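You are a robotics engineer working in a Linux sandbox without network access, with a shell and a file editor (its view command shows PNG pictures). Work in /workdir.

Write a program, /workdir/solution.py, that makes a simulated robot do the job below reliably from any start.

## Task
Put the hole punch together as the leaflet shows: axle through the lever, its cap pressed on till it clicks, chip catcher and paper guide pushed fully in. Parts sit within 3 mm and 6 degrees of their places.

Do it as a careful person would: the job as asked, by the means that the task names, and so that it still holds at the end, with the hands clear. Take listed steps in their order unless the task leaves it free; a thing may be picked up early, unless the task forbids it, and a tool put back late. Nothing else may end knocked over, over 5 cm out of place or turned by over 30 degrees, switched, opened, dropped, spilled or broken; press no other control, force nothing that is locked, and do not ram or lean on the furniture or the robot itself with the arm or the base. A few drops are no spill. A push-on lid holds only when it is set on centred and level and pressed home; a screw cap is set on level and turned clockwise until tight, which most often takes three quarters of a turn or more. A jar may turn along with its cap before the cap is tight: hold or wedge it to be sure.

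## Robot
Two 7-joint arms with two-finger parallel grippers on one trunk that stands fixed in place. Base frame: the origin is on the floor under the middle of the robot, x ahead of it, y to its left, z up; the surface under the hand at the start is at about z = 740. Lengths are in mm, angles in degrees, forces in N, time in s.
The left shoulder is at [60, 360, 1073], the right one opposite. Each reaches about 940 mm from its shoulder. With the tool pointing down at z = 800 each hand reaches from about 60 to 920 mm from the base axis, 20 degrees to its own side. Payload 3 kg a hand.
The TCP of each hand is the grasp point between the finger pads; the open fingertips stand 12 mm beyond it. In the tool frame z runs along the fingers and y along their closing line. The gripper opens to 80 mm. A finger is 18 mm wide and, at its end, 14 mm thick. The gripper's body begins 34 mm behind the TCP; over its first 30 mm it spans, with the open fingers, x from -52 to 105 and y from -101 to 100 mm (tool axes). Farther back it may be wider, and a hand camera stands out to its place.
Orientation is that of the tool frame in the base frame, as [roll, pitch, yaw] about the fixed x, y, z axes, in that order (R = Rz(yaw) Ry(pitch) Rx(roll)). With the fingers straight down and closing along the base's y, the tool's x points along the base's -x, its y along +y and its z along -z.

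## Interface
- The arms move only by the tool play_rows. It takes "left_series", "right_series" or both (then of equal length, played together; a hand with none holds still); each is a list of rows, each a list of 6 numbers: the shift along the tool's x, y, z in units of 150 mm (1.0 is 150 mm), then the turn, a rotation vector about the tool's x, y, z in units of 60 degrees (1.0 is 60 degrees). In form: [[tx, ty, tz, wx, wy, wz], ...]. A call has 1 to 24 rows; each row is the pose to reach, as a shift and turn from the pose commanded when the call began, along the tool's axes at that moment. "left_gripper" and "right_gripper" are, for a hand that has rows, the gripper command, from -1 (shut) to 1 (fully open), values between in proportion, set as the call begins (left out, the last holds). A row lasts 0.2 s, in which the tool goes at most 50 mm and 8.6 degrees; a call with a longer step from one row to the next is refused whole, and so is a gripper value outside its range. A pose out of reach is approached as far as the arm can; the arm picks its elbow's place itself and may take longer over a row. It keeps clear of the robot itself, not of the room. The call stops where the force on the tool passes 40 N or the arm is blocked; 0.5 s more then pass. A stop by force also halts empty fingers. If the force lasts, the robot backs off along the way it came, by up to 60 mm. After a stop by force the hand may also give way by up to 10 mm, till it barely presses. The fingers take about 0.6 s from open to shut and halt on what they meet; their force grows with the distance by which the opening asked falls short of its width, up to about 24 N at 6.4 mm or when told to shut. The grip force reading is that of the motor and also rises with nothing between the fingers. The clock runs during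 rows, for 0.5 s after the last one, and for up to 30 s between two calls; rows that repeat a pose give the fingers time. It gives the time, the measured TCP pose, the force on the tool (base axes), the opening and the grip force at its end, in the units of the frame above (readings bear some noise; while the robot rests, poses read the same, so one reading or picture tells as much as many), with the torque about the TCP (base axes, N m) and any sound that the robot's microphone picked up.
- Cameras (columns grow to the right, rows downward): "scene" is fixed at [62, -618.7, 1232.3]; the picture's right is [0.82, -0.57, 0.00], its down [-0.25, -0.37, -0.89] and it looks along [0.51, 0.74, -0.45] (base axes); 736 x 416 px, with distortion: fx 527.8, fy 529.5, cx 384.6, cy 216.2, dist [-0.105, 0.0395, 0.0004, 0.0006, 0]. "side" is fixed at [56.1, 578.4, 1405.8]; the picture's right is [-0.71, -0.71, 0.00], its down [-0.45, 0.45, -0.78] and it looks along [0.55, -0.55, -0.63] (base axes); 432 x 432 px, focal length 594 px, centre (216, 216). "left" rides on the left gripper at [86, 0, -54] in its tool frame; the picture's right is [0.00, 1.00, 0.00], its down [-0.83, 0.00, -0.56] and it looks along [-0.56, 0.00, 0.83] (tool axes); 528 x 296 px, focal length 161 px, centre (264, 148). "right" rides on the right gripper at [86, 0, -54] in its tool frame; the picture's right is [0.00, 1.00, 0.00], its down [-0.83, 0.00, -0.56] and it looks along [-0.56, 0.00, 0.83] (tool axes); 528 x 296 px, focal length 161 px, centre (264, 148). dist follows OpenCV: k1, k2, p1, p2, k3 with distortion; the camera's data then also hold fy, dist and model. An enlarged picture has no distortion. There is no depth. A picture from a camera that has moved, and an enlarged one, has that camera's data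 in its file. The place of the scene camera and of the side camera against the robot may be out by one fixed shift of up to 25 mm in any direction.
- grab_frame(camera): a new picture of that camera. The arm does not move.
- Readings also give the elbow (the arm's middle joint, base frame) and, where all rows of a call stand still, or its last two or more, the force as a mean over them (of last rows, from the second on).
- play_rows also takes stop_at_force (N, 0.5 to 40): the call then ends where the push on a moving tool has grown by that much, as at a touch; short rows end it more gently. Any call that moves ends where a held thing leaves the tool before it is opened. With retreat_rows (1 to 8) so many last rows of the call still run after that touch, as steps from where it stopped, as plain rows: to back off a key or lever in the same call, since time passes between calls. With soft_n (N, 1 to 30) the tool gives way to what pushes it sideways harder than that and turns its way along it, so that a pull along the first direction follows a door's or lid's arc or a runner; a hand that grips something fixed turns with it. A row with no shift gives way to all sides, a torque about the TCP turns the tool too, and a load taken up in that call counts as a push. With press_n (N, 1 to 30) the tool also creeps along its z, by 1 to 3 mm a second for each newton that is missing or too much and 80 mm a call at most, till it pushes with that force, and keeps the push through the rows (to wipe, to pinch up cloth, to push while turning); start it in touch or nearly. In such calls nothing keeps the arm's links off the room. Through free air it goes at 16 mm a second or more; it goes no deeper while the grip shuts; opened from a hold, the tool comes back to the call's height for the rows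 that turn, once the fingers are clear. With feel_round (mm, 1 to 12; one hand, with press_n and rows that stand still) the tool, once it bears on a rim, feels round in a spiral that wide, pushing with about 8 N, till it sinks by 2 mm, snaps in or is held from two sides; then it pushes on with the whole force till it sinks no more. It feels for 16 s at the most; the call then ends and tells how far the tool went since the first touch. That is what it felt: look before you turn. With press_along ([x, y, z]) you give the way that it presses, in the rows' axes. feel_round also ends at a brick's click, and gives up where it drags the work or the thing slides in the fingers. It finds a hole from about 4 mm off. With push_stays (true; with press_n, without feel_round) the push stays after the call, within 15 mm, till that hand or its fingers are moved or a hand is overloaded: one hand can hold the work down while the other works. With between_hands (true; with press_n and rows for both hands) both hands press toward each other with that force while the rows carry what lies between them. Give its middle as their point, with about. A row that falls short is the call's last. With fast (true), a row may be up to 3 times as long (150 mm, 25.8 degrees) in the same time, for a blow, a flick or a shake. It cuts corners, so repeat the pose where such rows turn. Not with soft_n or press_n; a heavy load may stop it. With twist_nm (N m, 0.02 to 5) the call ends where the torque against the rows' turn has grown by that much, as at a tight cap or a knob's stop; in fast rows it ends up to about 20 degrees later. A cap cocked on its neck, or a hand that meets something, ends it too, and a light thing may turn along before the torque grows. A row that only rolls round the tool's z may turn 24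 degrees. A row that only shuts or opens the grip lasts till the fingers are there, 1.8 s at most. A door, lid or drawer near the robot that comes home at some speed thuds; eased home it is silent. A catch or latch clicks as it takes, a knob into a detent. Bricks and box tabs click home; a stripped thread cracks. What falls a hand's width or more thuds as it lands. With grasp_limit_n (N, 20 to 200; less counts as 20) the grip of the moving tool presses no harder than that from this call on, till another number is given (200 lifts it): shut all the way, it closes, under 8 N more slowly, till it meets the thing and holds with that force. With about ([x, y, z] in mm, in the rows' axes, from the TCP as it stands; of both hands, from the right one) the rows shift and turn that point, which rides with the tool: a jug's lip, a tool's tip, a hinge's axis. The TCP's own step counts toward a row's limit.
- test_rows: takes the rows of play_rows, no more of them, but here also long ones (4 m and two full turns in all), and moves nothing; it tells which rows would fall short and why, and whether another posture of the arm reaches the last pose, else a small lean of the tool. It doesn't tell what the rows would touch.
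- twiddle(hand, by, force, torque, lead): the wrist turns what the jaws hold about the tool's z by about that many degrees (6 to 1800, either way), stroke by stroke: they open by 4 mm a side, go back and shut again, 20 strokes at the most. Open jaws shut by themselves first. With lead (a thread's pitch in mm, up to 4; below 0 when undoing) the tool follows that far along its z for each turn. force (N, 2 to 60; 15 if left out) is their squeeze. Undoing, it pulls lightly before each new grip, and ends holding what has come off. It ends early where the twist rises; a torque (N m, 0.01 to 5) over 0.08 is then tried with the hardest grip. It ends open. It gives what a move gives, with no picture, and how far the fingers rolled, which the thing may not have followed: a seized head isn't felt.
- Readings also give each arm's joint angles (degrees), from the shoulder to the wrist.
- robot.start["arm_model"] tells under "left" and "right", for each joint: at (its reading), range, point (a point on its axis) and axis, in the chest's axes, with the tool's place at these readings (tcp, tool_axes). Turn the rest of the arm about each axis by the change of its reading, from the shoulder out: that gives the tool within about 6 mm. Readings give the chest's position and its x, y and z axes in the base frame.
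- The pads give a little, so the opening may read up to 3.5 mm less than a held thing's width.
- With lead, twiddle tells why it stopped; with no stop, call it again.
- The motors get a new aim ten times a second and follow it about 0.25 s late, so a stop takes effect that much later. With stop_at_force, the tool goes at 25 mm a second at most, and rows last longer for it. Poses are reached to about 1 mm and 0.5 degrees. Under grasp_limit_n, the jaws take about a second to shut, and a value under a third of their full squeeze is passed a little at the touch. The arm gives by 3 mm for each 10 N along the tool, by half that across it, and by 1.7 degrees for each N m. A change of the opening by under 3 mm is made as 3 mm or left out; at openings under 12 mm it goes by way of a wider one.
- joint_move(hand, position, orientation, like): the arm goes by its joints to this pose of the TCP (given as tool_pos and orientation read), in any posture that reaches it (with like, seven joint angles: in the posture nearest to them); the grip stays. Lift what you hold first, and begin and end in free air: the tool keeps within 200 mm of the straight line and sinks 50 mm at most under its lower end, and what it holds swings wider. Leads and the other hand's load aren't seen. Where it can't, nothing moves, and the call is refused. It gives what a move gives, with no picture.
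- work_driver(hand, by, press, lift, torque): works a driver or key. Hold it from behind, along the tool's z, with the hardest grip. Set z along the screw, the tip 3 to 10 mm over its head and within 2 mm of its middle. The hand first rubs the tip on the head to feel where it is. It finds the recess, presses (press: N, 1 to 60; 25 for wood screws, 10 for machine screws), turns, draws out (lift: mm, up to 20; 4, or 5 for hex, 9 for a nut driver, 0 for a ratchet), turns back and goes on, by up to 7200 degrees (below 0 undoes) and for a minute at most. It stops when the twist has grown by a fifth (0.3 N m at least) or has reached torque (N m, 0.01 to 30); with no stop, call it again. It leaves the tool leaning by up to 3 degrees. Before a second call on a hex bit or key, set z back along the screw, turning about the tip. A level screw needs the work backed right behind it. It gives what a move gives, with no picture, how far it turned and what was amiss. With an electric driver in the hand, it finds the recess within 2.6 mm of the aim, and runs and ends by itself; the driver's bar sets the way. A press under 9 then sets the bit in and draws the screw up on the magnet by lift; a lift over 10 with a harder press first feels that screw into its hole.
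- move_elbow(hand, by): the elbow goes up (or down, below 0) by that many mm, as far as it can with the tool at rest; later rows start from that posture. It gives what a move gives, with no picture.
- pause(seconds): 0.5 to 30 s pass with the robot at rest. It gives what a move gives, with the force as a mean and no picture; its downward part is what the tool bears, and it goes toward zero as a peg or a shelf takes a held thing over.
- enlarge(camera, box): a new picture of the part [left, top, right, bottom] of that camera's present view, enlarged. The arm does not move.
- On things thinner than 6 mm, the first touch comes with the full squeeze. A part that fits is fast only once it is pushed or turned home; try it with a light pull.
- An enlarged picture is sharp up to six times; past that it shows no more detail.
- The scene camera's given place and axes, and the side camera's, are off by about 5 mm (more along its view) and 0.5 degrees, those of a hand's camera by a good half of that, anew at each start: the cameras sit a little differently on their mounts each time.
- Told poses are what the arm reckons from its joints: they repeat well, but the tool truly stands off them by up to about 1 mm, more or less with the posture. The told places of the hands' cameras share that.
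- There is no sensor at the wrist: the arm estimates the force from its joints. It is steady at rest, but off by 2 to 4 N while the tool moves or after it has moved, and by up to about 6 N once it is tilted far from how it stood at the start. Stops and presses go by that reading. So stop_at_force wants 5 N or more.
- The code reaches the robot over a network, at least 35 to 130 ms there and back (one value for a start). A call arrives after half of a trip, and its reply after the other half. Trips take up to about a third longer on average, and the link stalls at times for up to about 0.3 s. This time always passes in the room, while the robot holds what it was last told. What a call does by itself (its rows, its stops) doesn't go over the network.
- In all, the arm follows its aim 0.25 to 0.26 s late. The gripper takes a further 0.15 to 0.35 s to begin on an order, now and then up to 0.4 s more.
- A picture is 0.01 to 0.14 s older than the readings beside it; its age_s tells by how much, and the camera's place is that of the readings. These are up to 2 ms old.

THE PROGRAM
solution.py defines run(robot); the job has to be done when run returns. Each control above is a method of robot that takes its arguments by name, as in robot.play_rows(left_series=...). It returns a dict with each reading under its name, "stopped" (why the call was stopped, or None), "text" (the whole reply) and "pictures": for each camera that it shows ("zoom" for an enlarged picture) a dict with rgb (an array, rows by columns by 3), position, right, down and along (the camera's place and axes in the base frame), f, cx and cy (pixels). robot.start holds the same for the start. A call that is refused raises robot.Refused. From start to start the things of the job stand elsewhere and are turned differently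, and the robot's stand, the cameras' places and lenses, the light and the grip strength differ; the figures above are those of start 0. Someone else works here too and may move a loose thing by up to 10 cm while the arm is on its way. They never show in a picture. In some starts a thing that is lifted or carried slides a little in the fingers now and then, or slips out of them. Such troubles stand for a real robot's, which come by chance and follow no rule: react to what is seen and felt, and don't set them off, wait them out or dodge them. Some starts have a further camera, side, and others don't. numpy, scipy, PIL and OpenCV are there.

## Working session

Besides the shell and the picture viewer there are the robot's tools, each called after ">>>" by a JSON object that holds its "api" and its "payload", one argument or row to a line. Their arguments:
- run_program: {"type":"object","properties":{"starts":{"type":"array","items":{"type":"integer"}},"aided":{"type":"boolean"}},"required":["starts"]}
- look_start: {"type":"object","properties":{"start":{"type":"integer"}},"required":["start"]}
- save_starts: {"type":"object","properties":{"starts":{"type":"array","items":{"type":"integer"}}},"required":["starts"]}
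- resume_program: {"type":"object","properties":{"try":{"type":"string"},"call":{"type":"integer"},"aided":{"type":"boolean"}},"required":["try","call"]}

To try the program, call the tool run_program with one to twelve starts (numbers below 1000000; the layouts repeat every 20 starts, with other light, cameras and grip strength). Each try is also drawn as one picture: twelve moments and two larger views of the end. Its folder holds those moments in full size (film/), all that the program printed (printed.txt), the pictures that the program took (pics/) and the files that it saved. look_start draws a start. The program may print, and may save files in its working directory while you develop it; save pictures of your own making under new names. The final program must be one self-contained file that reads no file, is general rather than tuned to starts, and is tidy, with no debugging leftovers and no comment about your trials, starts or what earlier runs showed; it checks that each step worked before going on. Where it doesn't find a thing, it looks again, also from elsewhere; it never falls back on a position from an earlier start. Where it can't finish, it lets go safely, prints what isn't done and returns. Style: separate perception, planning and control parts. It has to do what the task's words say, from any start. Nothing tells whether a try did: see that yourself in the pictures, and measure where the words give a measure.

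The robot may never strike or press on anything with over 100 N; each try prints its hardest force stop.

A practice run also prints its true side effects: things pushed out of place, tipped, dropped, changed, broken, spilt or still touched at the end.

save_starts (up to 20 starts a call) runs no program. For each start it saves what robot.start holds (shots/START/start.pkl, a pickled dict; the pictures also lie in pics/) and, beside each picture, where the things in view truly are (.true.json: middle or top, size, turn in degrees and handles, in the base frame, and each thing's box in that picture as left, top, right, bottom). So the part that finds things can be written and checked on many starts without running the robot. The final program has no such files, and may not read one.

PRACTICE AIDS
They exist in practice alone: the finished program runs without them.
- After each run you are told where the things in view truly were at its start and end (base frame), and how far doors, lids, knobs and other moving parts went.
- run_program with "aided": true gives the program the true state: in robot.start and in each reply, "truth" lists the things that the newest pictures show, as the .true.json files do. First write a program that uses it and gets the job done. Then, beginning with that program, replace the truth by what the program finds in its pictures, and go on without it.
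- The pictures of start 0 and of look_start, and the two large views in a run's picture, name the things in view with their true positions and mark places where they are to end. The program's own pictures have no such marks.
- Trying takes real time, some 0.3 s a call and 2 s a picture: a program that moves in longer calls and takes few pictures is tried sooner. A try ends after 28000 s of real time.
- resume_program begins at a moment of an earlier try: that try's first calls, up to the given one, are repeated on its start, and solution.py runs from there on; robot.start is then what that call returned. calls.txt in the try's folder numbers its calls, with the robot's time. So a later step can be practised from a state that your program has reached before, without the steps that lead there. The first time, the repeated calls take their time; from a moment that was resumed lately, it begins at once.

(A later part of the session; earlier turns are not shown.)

```bash
cd /workdir/dev; cat src/60_job.py
```

```text
# ======================================================================================================================
# The job
# ======================================================================================================================

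STEPS = ("spring", "pin", "lever", "axle", "cap", "catcher", "guide")
ON_BOARD, SLIDING = (3, 3, 1.2, 0.15, 0.15, 1), (0.6, 0.6, 0.4, 0.05, 0.05, 0.3)
GIVE = 0.55
HOME = 1.8
SETBACKS = 14


class Assembly(Cell):
    """Picks the parts up and fits them. `frame` is the frame as the last close pictures showed it."""

    def __init__(self, robot):
        super().__init__(robot)
        self.frame = self.carried = self.last_sight = self.watcher = None
        self.last_seen, self.sightings = np.zeros(3), []

    # ---- Taking and leaving

    def pick(self, thing, plan):
        """Grips a part and lifts it, unless a last look shows it to lie the other way round."""
        arm, scene = plan.arm, self.scene
        self.park(arm.other)
        target = plan.origin @ plan.grasp
        up = unit(Z - target[:3, 1] * target[2, 1])
        arm.jaws(plan.width + SLACK + 1)
        self.travel(arm, shifted(target, 35 * up))
        view = self.picture(arm, cube(apply(thing.pose, thing.shape.corners), 6))
        body = Body(thing.shape, plan.origin, (1.5, 1.5, 0.05, 0.2, 0.2, 2))
        if body.outline(view).lengths.sum() > 30:
            body.search([view], (5, 5, 0, 0, 0, 0), np.ones(6), 1, 0.2)
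            if body.share(refine([view], [body], (1.5, 1, 0.7), view.station)) < 0.12:
                raise Setback(f"the {thing.kind} is no longer there")
        thing.pose = right_way_round([view], body.pose, body.pose) if thing.kind == "cap" else body.pose
        if thing.pose is not body.pose:
            return
        target = body.pose @ plan.grasp
        arm.line(shifted(target, 20 * up))
        stopped = arm.reach(target, 5, stop_at_force=8)
        if gap(arm.tool, target)[0] > 2.5:
            if stopped:
                tips = fingers_shape(round(arm.opening)).skin(1.5)
                scene.bumps = np.vstack([scene.bumps, apply(arm.tool, tips[tips[:, 2] > 11])])
            else:
                arm.shunned.append(target)
            raise Setback(f"the fingers do not get down to the {thing.kind}")
        grip = inverse(shifted(target, (arm.tool - target)[:3, 3])) @ body.pose
        grip[1, 3] = inverse(plan.grasp)[1, 3]
        arm.jaws(0)
        if not plan.narrowest < arm.opening < plan.width + 2:
            arm.jaws(plan.width + SLACK)
            raise Setback(f"the {thing.kind} is not gripped")
        scene.things.remove(thing)
        scene.forgive()
        arm.load, self.carried = Body(thing.shape, grip, IN_HAND, arm.hand), (thing, plan)
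        self.last_sight, self.sightings = self.picture(arm, cube(apply(arm.tool @ grip, thing.shape.corners), 15)), []
        if arm.shift(30 * Z, 8):
            raise Setback(f"the {thing.kind} did not come up")

    def let_go(self):
        thing, plan = self.carried
        arm = plan.arm
        thing.pose = arm.tool @ arm.load.pose
        self.scene.things.append(thing)
        self.carried = arm.load = arm.way_out = None
        arm.jaws(plan.width + SLACK - 2)
        arm.shift(40 * Z, 10)

    def put_down(self, target):
        arm = self.carried[1].arm
        self.travel(arm, shifted(target, 20 * Z))
        arm.line(shifted(target, 0.3 * Z), 3, stop_at_force=6)
        self.let_go()

    def make_room(self, thing):
        """Slides the frame away from a part that lies too close to it to be gripped."""
        drag = plan_drag(self.scene, self.arms, thing)
        if drag is None:
            self.scene.dismiss(thing)
            raise Setback(f"the {thing.kind} cannot be gripped")
        arm, tool, shift = drag
        self.park(arm.other)
        arm.jaws(WALL_OPENING)
        self.travel(arm, shifted(tool, 40 * Z))
        arm.way_out = arm.tool
        if arm.reach(tool, 5, stop_at_force=8):
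            raise Setback("the fingers do not get down to the frame")
        arm.jaws(0)
        arm.shift(shift, 3, stop_at_force=14)
        arm.jaws(WALL_OPENING)
        self.scene.move_frame(shifted(self.scene.frame, (arm.tool - tool)[:3, 3]))
        arm.way_out = shifted(arm.tool, 40 * Z)

    # ---- Fitting

    def track_frame(self, views, trusted, again=False):
        """Fits the frame to close pictures, and returns them with their cameras corrected."""
        self.frame = Body(SHAPES["frame"], *((self.frame.pose, SLIDING) if again else (self.scene.frame, ON_BOARD)))
        self.frame.search(views, (14, 14, 0, 0, 0, 4.5), np.full(6, 1.5), 1.5, 0.5 if again else 0.05)
        views = refine(views if again else register(views, self.frame, trusted), [self.frame], (3, 2, 1.2), trusted)
        if self.frame.share(views) < 0.22:
            raise Setback("the frame is not where it was")
        before = [place for _, place in self.scene.solids()]
        self.scene.move_frame(self.frame.pose)
        for view in views:
            view.blockers = [item for item in view.blockers if not any(item[1] is old for old in before)] + self.scene.solids()
        return views

    def measure(self, arm, views, again=False):
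        """Fits the frame and the part in the hand to pictures of both, of which the first is that hand's own.

        When it is done again, the other hand has not moved since, and its camera's pose is known from the last time.
        """
        for view in views:
            if again and view.station is not arm.station:
                view.camera = self.watcher
        views = self.track_frame(views, arm.station, again)
        (thing, plan), load, expected, fits = self.carried, arm.load, arm.load.pose, []
        slid = load.has_slid(self.last_sight, views[0])
        earlier, frame = [] if slid else self.sightings, self.frame.pose
        for slip in (0.02 if again else 0.4, 1, 2.5)[:2 + slid]:
            for load.pose, load.spreads in grip_guesses(thing.kind, load, expected, views, slip, not again):
                self.frame.pose = frame
                corrected = refine(views, [self.frame, load], (2, 1.5, 1, 0.7, 0.5), arm.station)
                borne_out, length = load.support(corrected)
                merit = (borne_out + 0.35 * length * load.share(earlier)) / (1 + 0.1 * slip)
                merit -= (slip >= 1) * (20 if again or not slid else 3)
                fits.append((merit, borne_out / length, load.pose, self.frame.pose, corrected))
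        _, share, load.pose, self.frame.pose, views = max(fits, key=lambda fit: fit[0])
        self.last_sight, self.watcher = views[0], views[-1].camera
        self.sightings = earlier if again and not slid else views
        if slid and share < 0.13 and not again:
            load.pose = expected
            raise Setback(f"the {thing.kind} is not in the hand as it should be")
        if slid and pad_insets(apply(load.pose, plan.contact)).max() < 1.5:
            raise Setback(f"the {thing.kind} is about to slip out of the fingers")

    def tool_on(self, place, like=None):
        """The tool pose that holds the carried part at a pose on the frame."""
        thing, plan = self.carried
        return tool_for(thing.kind, plan.arm.load.pose, self.frame.pose @ place, plan.arm.tool if like is None else like)

    def tool_at(self, distance, like=None):
        """The tool pose that holds the carried part at a distance from home."""
        return self.tool_on(self.carried[1].seat.before(distance), like)

    def line_up(self):
        """Takes the carried part through the stages of its seat with both cameras on it; tells whether it went in."""
        thing, plan = self.carried
        arm, helper, seat = plan.arm, plan.arm.other, plan.seat
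        self.frame = Body(SHAPES["frame"], self.scene.frame, ON_BOARD)
        focus = apply(self.frame.pose, seat.mouth(helper.side))

        def pictures(camera):
            held = apply(arm.tool @ arm.load.pose, thing.shape.corners)
            if thing.kind in ("spring", "pin"):
                zones = [np.vstack([held, cube(focus, 32)])]
            elif camera is arm:
                zones = [np.vstack([held, cube(focus, 50)])]
            else:
                zones = [np.vstack([held, cube([focus, apply(self.frame.pose, 30 * Z)], 45)]), cube(focus, 28)]
            return [self.picture(camera, zone) for zone in zones]

        self.travel(arm, self.tool_at(seat.stages[0], plan.goal @ plan.grasp))
        views = pictures(arm)
        subjects = [(self.frame.shape, self.frame.pose, 35), (thing.shape, arm.tool @ arm.load.pose, 65)]
        for _ in self.tour(helper, focus, subjects, 190, [views[0].camera[:3, 3]], self.frame.pose[:3, :3] @ seat.way):
            views += pictures(helper)
        self.measure(arm, views)
        last = self.tool_at(plan.short)
        if gap(arm.load.pose, inverse(plan.grasp))[1] > 8 and np.isinf(Terrain(self.scene).hand_costs(last, plan.width + 6)[0]):
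            raise Setback(f"the {thing.kind} has slid in the fingers")
        arm.way_out = self.tool_at(seat.stages[0])
        for stage, nearer in zip(seat.stages, seat.stages[1:]):
            arm.reach(self.tool_at(stage))
            for place in seat.path(stage, nearer):
                if arm.reach(self.tool_on(place), 4, stop_at_force=8) and gap(arm.tool, self.tool_at(nearer))[0] > 2:
                    return False
            self.measure(arm, pictures(arm) + pictures(helper), again=True)
            if seat.offsets(inverse(self.frame.pose) @ arm.tool @ arm.load.pose)[0] > nearer + 3:
                return False
        return True

    def insert(self):
        """Takes the carried part to its seat and lets it go there."""
        thing, plan = self.carried
        arm, seat = plan.arm, plan.seat
        if not any(self.line_up() for _ in range(3)):
            raise Setback(f"the {thing.kind} does not go in")
        if seat.brace:
            arm.reach(self.tool_at(seat.stages[-1]))
            self.brace(arm.other, seat, self.tool_at(plan.short))
            if plan.short:
                arm.line(self.tool_at(plan.short), 5, stop_at_force=15)
            else:
                thing.clicked = self.push(arm, self.tool_at(0), seat)
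        self.let_go()
        thing.seat, thing.short = seat, max(seat.offsets(inverse(self.frame.pose) @ thing.pose)[0], 0)
        self.scene.move_frame(self.frame.pose)

    def touch(self, arm, point, direction, opening, short, without=(), other_goal=None):
        """Brings the fingertips to a distance from where they would bear on an upright face, and returns that pose."""
        other = arm.other
        goals = np.array([other.tool, other.tool if other_goal is None else other_goal])
        other_balls = other.kinematics.balls(other.kinematics.solve(goals, other.angles)[0])
        target = plan_touch(arm, Terrain(self.scene, without), point, direction, opening, other_balls)
        if target is None:
            raise Setback("there is no room for the fingers")
        arm.withdraw()
        arm.jaws(opening)
        self.travel(arm, shifted(target, -(short + 10) * direction))
        arm.way_out = arm.tool
        arm.reach(shifted(target, -short * direction), 3, stop_at_force=8)
        return target

    def brace(self, arm, seat, other_goal=None):
        point, opening = seat.brace
        against = -self.frame.pose[:3, :3] @ seat.way
        self.touch(arm, apply(self.frame.pose, point), against, opening, 0.5, other_goal=other_goal)

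    def push(self, arm, home, seat):
        """Pushes toward the tool pose at which a part is home, and on against the other hand; tells whether it clicked."""
        way = self.frame.pose[:3, :3] @ seat.way
        arm.line(shifted(home, -6 * way), 8, stop_at_force=17)
        clicked, give = arm.clicked(), GIVE * seat.force * way
        return arm.press((home - arm.tool)[:3, 3] + give, -give, seat.force) or clicked

    def press_home(self, thing):
        """Pushes a part that sticks out of the frame with the fingertips, while the other hand holds against it."""
        seat = thing.seat
        arm = next(arm for arm in self.arms if arm.hand in seat.hands)
        end = apply(self.frame.pose @ seat.pose, GRIPS[thing.kind][0][0][:3, 3] * (0, 1, 1) + thing.shape.corners[:, 0].max() * X)
        self.park(arm)
        self.brace(arm.other, seat)
        home = self.touch(arm, end, self.frame.pose[:3, :3] @ seat.way, 0, max(thing.short, 0) + 3, [thing])
        thing.clicked = self.push(arm, home, seat) or thing.clicked
        thing.short = 0.0
        for hand in (arm, arm.other):
            hand.withdraw()

    def examine(self, thing, least_share=0.22, looks=2):
        """Looks whether a fitted part is on its seat and how far from home; if it is not, it counts as loose."""
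        scene, seat, eyes = self.scene, thing.seat, []
        depths = np.arange(-1, 2) if thing.kind == "spring" else np.arange(-6, max(seat.stages[:3][-1], thing.short + 10))
        for _ in range(looks):
            end = apply(thing.pose, GRIPS[thing.kind][0][0][:3, 3])
            arm = self.nearer_arm(end)
            mouth = apply(scene.frame, seat.mouth(arm.side))
            subjects = [(thing.shape, thing.pose, 50), (SHAPES["frame"], scene.frame, 50)]
            zone = np.vstack([cube(mouth, 40), cube(end, 25)])
            views = self.two_views(arm, (mouth + end) / 2, subjects, zone, 190, eyes)
            views = self.track_frame(views, views[0].station)
            body = Body(thing.shape, self.frame.pose @ seat.pose, (1, 1, 1, 1.5, 1.5, 1.5))
            body.choose(views, np.array([self.frame.pose @ seat.before(depth) for depth in depths]), 1.2,
                        np.exp(-0.2 * np.minimum(np.abs(depths - thing.short) / 5, 1)))
            thing.share = body.share(refine(views, [body], (2, 1.5, 1, 0.7), views[0].station))
            short, aside = seat.offsets(inverse(self.frame.pose) @ body.pose)
            if thing.share > least_share and aside < 3 and (seat.brace or thing.kind == "spring" or abs(short) < 2.8):
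                thing.short = short if seat.brace else 0.0
                thing.pose = self.frame.pose @ seat.before(thing.short)
                return
            eyes = [view.camera[:3, 3] for view in views]
        thing.seat, thing.pose = None, body.pose
        raise Setback(f"the {thing.kind} is not on its seat")

    def secure(self, thing):
        """Checks a fitted part, and presses it home if it is to be pushed and is not."""
        self.examine(thing)
        for presses in range(3):
            silent = thing.kind == "cap" and not thing.clicked and not presses
            if not thing.seat.brace or (thing.short < HOME and not silent):
                return
            self.press_home(thing)
            self.examine(thing)
        if thing.short >= HOME:
            raise Setback(f"the {thing.kind} does not go home")

    def fell_into_place(self, kind):
        """Looks whether a part that was lost sits on a free seat."""
        for seat in self.scene.free_seats(kind):
            thing = Thing(kind, self.scene.frame @ seat.pose)
            thing.seat = seat
            self.scene.things.append(thing)
            try:
                self.examine(thing, 0.3, 1)
            except Setback:
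                self.scene.things.remove(thing)
            else:
                self.secure(thing)
                return True
        return False

    def locate(self, kind):
        """A loose part of this kind, seen from close by, or None if it turns out to be on its seat."""
        thing = self.confirm(kind)
        if thing is None:
            self.survey()
            thing = self.confirm(kind)
        if thing is None and self.fell_into_place(kind):
            return None
        for spot in hiding_places(self.scene, self.last_seen):
            if thing is None:
                self.search_at(spot, kind)
                thing = self.confirm(kind)
        if thing is None:
            self.scene.forgive()
            raise Setback(f"no {kind} is to be found")
        return thing

    def fit(self, kind):
        """Takes a part one leg of its way: to its seat, or to a place where it can be gripped better."""
        thing = self.locate(kind)
        if thing is None:
            return
        self.last_seen = thing.middle
        plan = plan_transfer(self.scene, self.arms, thing, self.scene.free_seats(kind))
        if plan is None:
            self.make_room(thing)
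            return
        self.pick(thing, plan)
        if self.carried and plan.seat:
            self.insert()
            self.secure(thing)
        elif self.carried:
            self.put_down(plan_rest(self.scene, plan.arm, kind) if plan.goal is None else plan.goal @ plan.grasp)

    # ---- The whole job

    def clear_hands(self):
        """Puts down what is carried and takes both hands away."""
        if self.carried:
            thing, plan = self.carried
            if plan.arm.opening < plan.narrowest:
                self.carried = plan.arm.load = None
                self.last_seen = plan.arm.tool[:3, 3]
            plan.arm.withdraw()
            self.park(plan.arm.other)
            if self.carried:
                self.put_down(plan_rest(self.scene, plan.arm, thing.kind))
        for arm in sorted(self.arms, key=lambda arm: -arm.tool[2, 3]):
            self.park(arm)

    def missing(self):
        return [kind for kind in STEPS for _ in range(KIT[kind] - len(self.scene.fitted(kind)))]

    def work(self):
        """Takes stock, checks the parts that nothing holds in yet, and fits the rest."""
        if self.scene.board is not None:
            self.clear_hands()
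        self.survey()
        step = STEPS.index((self.missing() or STEPS[-1:])[0])
        for kind in STEPS[max(step - 1, 0):step + 1]:
            for thing in self.scene.fitted(kind):
                self.secure(thing)
        for _ in range(3 * len(self.missing())):
            if self.missing():
                self.fit(self.missing()[0])
        self.clear_hands()

    def give_up(self):
        """Lets go of everything as safely as can be, and tells what is left to do."""
        for _ in range(3 * (self.scene.board is not None)):
            with contextlib.suppress(Setback):
                self.clear_hands()
        short = [thing.kind for thing in self.scene.things if thing.seat and thing.seat.brace and thing.short >= HOME]
        print("Not done:", ", ".join(short + self.missing()) or "the last check")


def run(robot):
    assembly = Assembly(robot)
    for _ in range(SETBACKS):
        try:
            assembly.work()
        except Setback as setback:
            print(f"Setback: {setback}.")
        else:
            if not assembly.missing():
                return
    assembly.give_up()
```

```bash
cd /workdir/dev; cat src/34_grasps.py src/40_arm.py
```

```text
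# ======================================================================================================================
# Planning: grasps and transfers
# ======================================================================================================================

# The lines on which the pads can bear, the best first: a frame at the line's middle whose y is the closing line, the
# line's length, and the part's width there. The spare ones only serve to lay a part down elsewhere.
GRIPS = {
    "spring": [(pose((10, 0, 0)), 20, 13.7)],
    "pin": [(pose((43.1, 0, 0)), 9.8, 15.7)],
    "lever": [(pose((x, 0, z)) @ turn(Y, -15), 18, width) for x, z, width in ((67, 8.7, 34), (82, 12.6, 34), (116, 22.4, 36.6))],
    "axle": [(pose((141.2, 0, 0)), 15, 17.9)],
    "cap": [(pose((8.4, 0, 0)), 16.8, 17.8)],
    "catcher": [(pose((123, 0, 14)), 15.8, 30.4)],
    "guide": [(pose((137.4, 0, 15)), 12.8, 21.4)],
}
SPARE_GRIPS = {
    "spring": [(pose((10, 0, 0)) @ turn(Z, 90), 10, 20)],
    "lever": [(pose((19.6, y, 6)) @ turn(Z, 90), 20, 65) for y in (-40, 40)],
    "axle": [(pose((95, 0, 0)), 20, 7.8)],
    "catcher": [(pose((85, 0, 6)), 20, 30.6)] + [(pose((123.1, 0, 21)) @ turn(Z, a), 28, 15.8) for a in (-90, 90)],
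    "guide": [(pose((85, 0, 6)), 20, 13.1)] + [(pose((137.4, 0, 22)) @ turn(Z, a), 20, 12.8) for a in (-90, 90)],
}
SLACK = 11.0
RIGHTING = 25
COST = operator.attrgetter("cost")


class Seat:
    """Where a part belongs on the frame, and how it gets there.

    It is lined up at each of the `stages`, distances from home of which at most two leave it clear of the frame, and
    may be let go as far as `short` from home. `brace` is where the other hand's fingertips hold the frame against the
    push of `force` newtons, and their opening. `feints` (distance, x, y, roll) take it past one wall at a time.
    """

    def __init__(self, place, way, stages, hands=("left", "right"), short=0, brace=None, force=0, span=0, feints=()):
        self.pose, self.way, self.stages, self.hands = place, way, stages, hands
        self.short, self.brace, self.force, self.span, self.feints = short, brace, force, span, feints

    def mouth(self, side):
        """Where the part enters the frame; of a seat that spans the frame, the end on this side."""
        return self.before(self.stages[:2][-1])[:3, 3] + side * self.span * (Y - Z / 3)

    def before(self, distance):
        return shifted(self.pose, -distance * self.way)

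    def path(self, start, end):
        """The poses by which a part goes from one distance to a smaller one."""
        return [shifted(self.before(distance), (x, y, 0)) @ turn(X, roll)
                for distance, x, y, roll in self.feints if start > distance > end] + [self.before(end)]

    def offsets(self, place):
        """How far a part at a pose on the frame is from home along the way, and how far beside the way."""
        offset = (self.pose - place)[:3, 3]
        return offset @ self.way, np.linalg.norm(np.cross(offset, self.way))


PAST_CHEEKS = [(33, 0, -1.2, 4), (26.5, 0, -1.2, 4), (26.5, 0, 2.3, 4), (21, 0, 1.5, 0)]
INTO_CRADLE = [(9, -1.2, 0, 0), (4.3, -1.2, 0, 0), (4.3, 1.2, 0, 0), (1.5, 1.2, 0, 0)]
SEATS = {
    "spring": [Seat(pose((15, y, 44.6)) @ UPRIGHT, -Z, (20, 8, 0.5)) for y in (-40, 40)],
    "pin": [Seat(pose((15, y, 26.2)) @ UPRIGHT, -Z, (55, 43, 23, 0.5)) for y in (-40, 40)],
    "lever": [Seat(pose((57, 0, 79.1)) @ turn(Z, 180), -Z, (46, 34, 11, 0.3), span=50, feints=PAST_CHEEKS + INTO_CRADLE)],
    "axle": [Seat(pose((57, 72.6, 79.1)) @ turn(Z, -90), Y, (151, 139, 118), ("right",), 0, ((57, 61, 79), 18), 18)],
    "cap": [Seat(pose((57, 62, 78.6)) @ turn(Z, 90), -Y, (28,), ("left",), 0, ((57, -76.8, 79), 0), 30)],
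    "catcher": [Seat(pose((15, 54.2, 4.4)) @ turn(Z, -90), Y, (132, 120, 101), ("right",), 45, ((6, 61, 15), 16), 27)],
    "guide": [Seat(pose((-43.4, -29.5, 4.4)) @ turn(Z, 90), -Y, (108, 96, 77), ("left",), 0, ((-45, -61, 15), 16), 27)],
}


def pad_insets(points):
    """How far points, given in the tool's frame, lie inside the rim of the finger pads."""
    return np.min([9 - np.abs(points[..., 0]), 12 - points[..., 2], points[..., 2] + 7], axis=0)


class Grasps:
    """Grasps of a part that differ only by a shift: a tool pose in the part's frame, the shifts, and their costs."""

    SHIFTS = np.array([(x, 0, z) for x in range(-6, 11, 2) for z in range(11)], float)

    def __init__(self, kind, rank, grip, angle, yaw):
        line, length, self.width = grip
        self.spare = rank >= len(GRIPS[kind])
        self.tool = line @ turn(Y, angle) @ hand_pose((0, 0, 0), yaw)
        self.shifts = self.SHIFTS * (1, 1, 1 if abs(angle) <= 90 else -1) @ line[:3, :3].T
        back, shifts = inverse(self.tool), (self.shifts @ self.tool[:3, :3])[:, None]
        self.contact = apply(line, np.outer(np.linspace(-0.5, 0.5, 21) * length, X))
        inset = pad_insets(apply(back, self.contact) - shifts)
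        bearing = np.clip(inset / 4, 0, 1).mean(axis=1) * length
        self.costs = np.where(bearing > 2.5, 8 / np.maximum(bearing, 1), np.inf) - 0.01 * inset.max(axis=1) + 0.6 * rank
        layers = (1,) if kind in ROUND else (1, 0.6, 0.2)
        skin = apply(back, np.vstack([SHAPES[kind].skin(7.0) * (1, layer, 1) for layer in layers]))
        for shape, margin in ((fingers_shape(round(self.width + 6)), 1), (SHAPES["palm"], 4), (SHAPES["camera"], 4)):
            near = skin[shape.distance(skin) < 20]
            if len(near):
                self.costs[shape.distance((near - shifts).reshape(-1, 3)).reshape(len(shifts), -1).min(axis=1) < margin] = np.inf


@functools.cache
def grasps_of(kind):
    angles = np.arange(-90, 91, 11.25) if kind in ROUND else np.arange(-180, 180, 15)
    grips = enumerate(GRIPS[kind] + SPARE_GRIPS.get(kind, []))
    families = [Grasps(kind, rank, grip, angle, yaw) for rank, grip in grips for angle in angles for yaw in (0, 180)]
    return [family for family in families if np.isfinite(family.costs).any()]


def spins(kind, place):
    return [levelled(kind, place) @ turn(X, spin) for spin in range(0, 360, 18)] if kind in ROUND else [place]


def equivalents(kind, place):
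    """The poses in which a part would look the same."""
    return spins(kind, place) + [end_for_end(kind, spun) for spun in spins(kind, place) if kind == "spring"]


def rate_holds(arm, terrain, kind, places, approach=STILL):
    """For every grasp, the cost of holding the part at the best of these places, and which place that is.

    The hand also has to fit at the places moved by each shift of the approach.
    """
    families = grasps_of(kind)
    table = np.full((len(places), len(families), len(Grasps.SHIFTS)), np.inf)
    least = np.full(len(families), np.inf)
    tools = np.array(places)[:, None] @ np.array([family.tool for family in families])
    chosen = np.argwhere((tools[..., 2, 2] < -0.35) & (np.abs(tools[..., 2, 1]) < 0.4))
    if len(chosen):
        candidates = tools[tuple(chosen.T)]
        costs = reach_costs(arm, candidates, terrain) + 2 * np.abs(candidates[:, 2, 1])
        for (i, j), cost in zip(chosen[costs.argsort()], np.sort(costs)):
            if cost < least[j] + 0.1:
                usable = np.isfinite(families[j].costs)
                shifts = families[j].shifts[usable] @ places[i][:3, :3].T
                table[i, j, usable] = cost + np.max([terrain.hand_costs(
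                    shifted(tools[i, j], back), families[j].width + SLACK, shifts) for back in approach], axis=0)
                least[j] = table[:, j].min()
    return table.min(axis=0), table.argmin(axis=0)


@dataclasses.dataclass
class Transfer:
    """How an arm takes a part from its origin to a goal, with the tool at `grasp` in the part's frame.

    The fingers meet the part at `width`, along the points of `contact`, and may turn it until they are at `narrowest`.
    """

    arm: object
    cost: float
    width: float
    narrowest: float
    grasp: np.ndarray
    origin: np.ndarray
    goal: np.ndarray = None
    seat: Seat = None
    short: float = 0.0
    contact: np.ndarray = None


def best_transfer(arm, kind, origins, goals, takes, gives, seat=None, short=0.0):
    """An arm's best way of taking a part from one of its equivalent poses to one of several others."""
    families = grasps_of(kind)
    costs = np.array([family.costs for family in families]) + takes[0] + gives[0]
    best = np.unravel_index(costs.argmin(), costs.shape)
    family = families[best[0]]
    return Transfer(arm, costs[best], family.width, family.width - 4.5, shifted(family.tool, family.shifts[best[1]]),
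                    origins[takes[1][best]], goals[gives[1][best]], seat, short, family.contact)


def pinches(points):
    """Where the fingers can close on a small part whose skin is given in the tool's axes: TCPs, width and costs."""
    for x in np.arange(points[:, 0].min(), points[:, 0].max() + 1, 4):
        band = points[np.abs(points[:, 0] - x) < 8]
        low, high = band[:, 1].min(), band[:, 1].max()
        contacts = np.array([band[np.abs(band[:, 1] - side) < 0.7].mean(axis=0) for side in (low, high)])
        skew = np.linalg.norm((contacts[0] - contacts[1])[::2]) / (high - low)
        inset = 9 - np.abs(contacts[:, 0] - x).max()
        depths = np.array([-2.0, 0, 1.5, 3, 5][0 if high - low > 13 and skew < 0.1 else 2:])
        if skew < 0.5 and high - low < 80 - SLACK:
            tcps = np.array([(x, (low + high) / 2, contacts[:, 2].max() + depth - 12) for depth in depths])
            yield tcps, high - low, 5 * skew + 2 / inset + 1.2 * np.maximum(3 - depths, 0) ** 1.3 / 2


def plan_pinch(arms, terrain, thing):
    """A makeshift grasp that does for lifting a small part out of a tight place, or None."""
    skin = apply(thing.pose, thing.shape.skin(1.5))
    tools = np.array([hand_pose(thing.middle + 8 * Z, yaw, tilt) @ turn(X, roll)
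                      for yaw in range(0, 360, 15) for tilt in (-40, -25, -12, 0, 12, 25, 40) for roll in (-14, 0, 14)])
    reach = np.array([reach_costs(arm, tools, terrain) for arm in arms]) + 4 * np.abs(tools[:, 2, 1])
    best, least = None, np.inf
    for i in reach.min(axis=0).argsort():
        rotation, effort = tools[i, :3, :3], reach[:, i].min()
        for tcps, width, costs in pinches(skin @ rotation) if effort < least else ():
            if effort + costs.min() < least:
                tcps = tcps @ rotation.T
                costs = effort + costs + terrain.hand_costs(pose(tcps[0], rotation), width + SLACK, tcps - tcps[0])
                if costs.min() < least:
                    least, grasp = costs.min(), inverse(thing.pose) @ pose(tcps[costs.argmin()], rotation)
                    best = Transfer(arms[reach[:, i].argmin()], least, width, 2.0, grasp, thing.pose)
    return best


def resting_poses(scene, terrain, kind):
    """Free places at which a part can be put down to be gripped anew."""
    shape = SHAPES[kind]
    postures = [turn(Z, heading) for heading in range(0, 360, 45)] + [UPRIGHT] * (kind in ("spring", "cap"))
    for spot in terrain.flat_spots(shape.extent + 30, scene.board[:2, 3] * (1, 0.5) - (130, 0), 3):
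        for posture in postures:
            yield scene.settle(kind, pose(spot) @ posture @ pose(-shape.middle), 10 * (kind in ("pin", "axle", "lever")))


def plan_transfer(scene, arms, thing, seats):
    """How to take a part to a free seat, or else to a place from which it can go there next.

    A part that lies on its side is laid down nearly upright, and rights itself.
    """
    kind, terrain = thing.kind, Terrain(scene, [thing])
    origins = equivalents(kind, thing.pose)
    takes = {arm: rate_holds(arm, terrain, kind, origins) for arm in arms}
    endings = []
    for seat, arm in itertools.product(seats, arms):
        for short in {seat.short, seat.short / 2, 0} if arm.hand in seat.hands else ():
            goals = spins(kind, scene.frame @ seat.before(short))
            approach = np.outer(np.arange(0, seat.stages[0] - short + 15, 16), -scene.frame[:3, :3] @ seat.way)
            costs, which = rate_holds(arm, terrain, kind, goals, approach if seat.brace else STILL)
            costs[[family.spare for family in grasps_of(kind)]] = np.inf
            endings.append((arm, goals, (costs + short / 100, which), seat, short))

    def onward(places, holds):
        return min((best_transfer(arm, kind, places, goals, holds[arm], *rest) for arm, goals, *rest in endings), key=COST)

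    best = onward(origins, takes)
    least = best.cost - 2.5
    for place in resting_poses(scene, terrain, kind) if best.cost > 5 else ():
        drops = places = equivalents(kind, place)
        gives = holds = {arm: rate_holds(arm, terrain, kind, places) for arm in arms}
        if kind in ROLLS and abs(thing.pose[2, 1]) > 0.5:
            drops = [scene.settle(kind, place @ turn(X, roll), 0) for roll in (-RIGHTING, RIGHTING)]
            gives = {arm: rate_holds(arm, terrain, kind, drops) for arm in arms}
        first = min((best_transfer(arm, kind, origins, drops, takes[arm], gives[arm]) for arm in arms), key=COST)
        cost = 0.5 * first.cost + onward(places, holds).cost
        if cost < least:
            best, least = first, cost
    if best.cost > 6 and kind in SMALL:
        best = min(best, plan_pinch(arms, terrain, thing) or best, key=COST)
    return best if np.isfinite(best.cost) else None


def plan_rest(scene, arm, kind):
    """The tool pose at which an arm can best put down what it holds."""
    terrain = Terrain(scene)
    places = [alike for place in resting_poses(scene, terrain, kind) for alike in equivalents(kind, place)]
    tools = np.array(places) @ inverse(arm.load.pose)
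    tools = tools[tools[:, 2, 2] < min(-0.35, tools[:, 2, 2].min() + 0.1)]
    costs = reach_costs(arm, tools, terrain) + 2 * np.abs(tools[:, 2, 1])
    costs += np.minimum([terrain.hand_costs(tool, arm.opening + SLACK)[0] for tool in tools], 10)
    return tools[costs.argmin()]


def tool_for(kind, grip, goal, tool):
    """The tool pose that brings a part, held at `grip`, to a goal; a round part spins as little as can be from `tool`."""
    if kind in ROUND:
        held = tool @ grip
        swing = turn(np.cross(held[:3, 0], goal[:3, 0]), angle_between(held[:3, 0], goal[:3, 0]))
        goal = pose(goal[:3, 3], swing[:3, :3] @ held[:3, :3])
    return goal @ inverse(grip)


# ======================================================================================================================
# Control: one arm
# ======================================================================================================================

ROWS = 24
RELIEF = 0.12


class Setback(Exception):
    """Something did not go as planned."""


class Arm:
    """An arm with its gripper and camera.

    `load` is the body that it holds, `way_out` the pose by which it leaves, and `shunned` are poses that it did not reach.
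    """

    def __init__(self, robot, hand):
        self.robot, self.hand = robot, hand
        self.side = 1 if hand == "left" else -1
        self.kinematics = Kinematics(robot.start, hand)
        self.home = hand_pose((430, self.side * 440, 1100), -self.side * 25, -15)
        self.parked = self.kinematics.postures(self.home[None])[0][0]
        self.mount, self.station, self.shunned = MOUNT, object(), []
        self.load = self.way_out = self.other = None
        self.read(robot.start)

    def read(self, reply):
        rotation = Rotation.from_euler("xyz", reply[self.hand + "_orientation"], degrees=True).as_matrix()
        self.tool = pose(reply[self.hand + "_tool_pos"], rotation)
        self.angles = np.array(reply[self.hand + "_joint angles"], float)
        self.opening = reply[self.hand + "_gripper_width"]
        self.force = np.array(reply[self.hand + "_force"], float)

    def call(self, control, **arguments):
        """Runs one of the robot's controls; returns why it was stopped, if it was."""
        try:
            self.reply = control(**arguments)
        except self.robot.Refused as refusal:
            raise Setback(f"a move was refused: {refusal}") from refusal
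        for arm in (self, self.other):
            arm.read(self.reply)
        return self.reply["stopped"]

    def series(self, poses):
        return {self.hand + "_series": [(as_six(inverse(self.tool) @ p) / np.repeat([150, 60], 3)).tolist() for p in poses]}

    def play(self, poses, **options):
        """Moves through poses, as far as the arm keeps up with them; returns why it was stopped, if it was."""
        for first in range(0, len(poses), ROWS):
            distance, angle = gap(self.tool, poses[first])
            if distance > 49.5 or angle > 8.5:
                break
            stopped = self.call(self.robot.play_rows, **self.series(poses[first:first + ROWS]), **options)
            if stopped:
                return stopped
        return None

    def press(self, shift, other_shift, force):
        """Moves both hands at once, until one of them pushes with the force; tells whether there was a click."""
        def move(shares, shifts, **options):
            for arm, offset in zip((self, self.other), shifts):
                options |= arm.series([shifted(arm.tool, share * offset) for share in shares])
            return self.call(self.robot.play_rows, **options)

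        stopped = move(np.arange(1, ROWS + 1) / ROWS, (shift, other_shift), stop_at_force=force)
        clicked = self.clicked()
        if not stopped:
            move((0.5, 1), (RELIEF * self.force, RELIEF * self.other.force))
        return clicked or self.clicked()

    def clicked(self):
        return any(sound in str(self.reply.get("heard")) for sound in ("snap", "click"))

    def line(self, target, step=30.0, **options):
        return self.play(between(self.tool, target, step, step / 4) + [target], **options)

    def shift(self, offset, step=30.0, **options):
        return self.line(shifted(self.tool, offset), step, **options)

    def reach(self, target, step=10.0, **options):
        """Moves straight to a pose nearby and takes up what is left of the way."""
        stopped = self.line(target, step, **options)
        for _ in range(2):
            distance, angle = gap(self.tool, target)
            if not stopped and distance + 2 * angle > 0.6:
                stopped = self.line(target, step, **options)
        return stopped

    def withdraw(self):
        """Backs out of a tight place, if it is in one."""
        way_out, self.way_out = self.way_out, None
        if way_out is not None:
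            self.line(way_out, 8)

    def raise_elbow(self):
        """Brings the elbow back up if it has swung far to one side."""
        for _ in range(3):
            if 45 < abs(self.angles[2]) < 135 and abs(self.angles[1]) > 20:
                self.call(self.robot.move_elbow, hand=self.hand, by=300)

    def straighten(self):
        """At home, takes up the usual posture again."""
        angles = Rotation.from_matrix(self.home[:3, :3]).as_euler("xyz", degrees=True)
        self.call(self.robot.joint_move, hand=self.hand, position=self.home[:3, 3].tolist(),
                  orientation=angles.tolist(), like=self.parked.tolist())

    def jaws(self, opening):
        self.play([self.tool] * 3, **{self.hand + "_gripper": float(np.clip(opening / 40 - 1, -1, 1))})

    def balls(self):
        return self.kinematics.balls(self.angles, self.load)

    def solids(self):
        """The hand's shapes and poses, with its load."""
        opening = round(self.opening)
        return [(fingers_shape(opening), self.tool), (SHAPES["palm"], self.tool)] + (
            [(self.load.shape, self.tool @ self.load.pose)] if self.load else [])

    def enlargement(self, centre, zoom):
        half = np.round(WIDE_SIZE / zoom / 2)
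        centre = np.round(np.clip(centre, half, WIDE_SIZE - half))
        box = [int(v) for v in np.r_[centre - half, centre + half]]
        return self.robot.enlarge(camera=self.hand, box=box)["pictures"]["zoom"]

    def mosaic(self, rows):
        """One sharp picture from a pair of enlargements at each of these rows of the camera's view."""
        return stitch([self.enlargement((column, row), 4) for row in rows for column in (204, 324)])

    def framing(self, points):
        """The middle and the zoom of the largest enlargement that shows these points."""
        local = apply(inverse(self.tool @ self.mount), points)
        pixels = np.clip(WIDE_SIZE / 2 + WIDE_FOCAL * local[:, :2] / np.maximum(local[:, 2:], 20), 0, WIDE_SIZE)
        zoom = np.min(WIDE_SIZE / (np.ptp(pixels, axis=0) + 4))
        return (pixels.min(axis=0) + pixels.max(axis=0)) / 2, np.clip(zoom, 1.2, 6)

    def view(self, picture, blockers=()):
        tools = {arm.hand: arm.tool for arm in (self, self.other)}
        blockers = list(blockers) + self.solids() + self.other.solids() + [(SHAPES["camera"], self.other.tool)]
        return View(picture, self.tool @ self.mount, tools, self.station, blockers)

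    def wide_view(self):
        return self.view(self.robot.grab_frame(camera=self.hand)["pictures"][self.hand])

    def calibrate(self):
        """Finds the camera's true pose on the tool from pictures of the fingers."""
        shots = []
        for opening, zoom in ((14, 4.0), (80, 2.3)):
            self.jaws(opening)
            self.play([self.tool] * 3)
            shots.append((View(self.enlargement((264, 218), zoom), np.eye(4)), self.opening))
        self.mount = fit_mount(shots)
```

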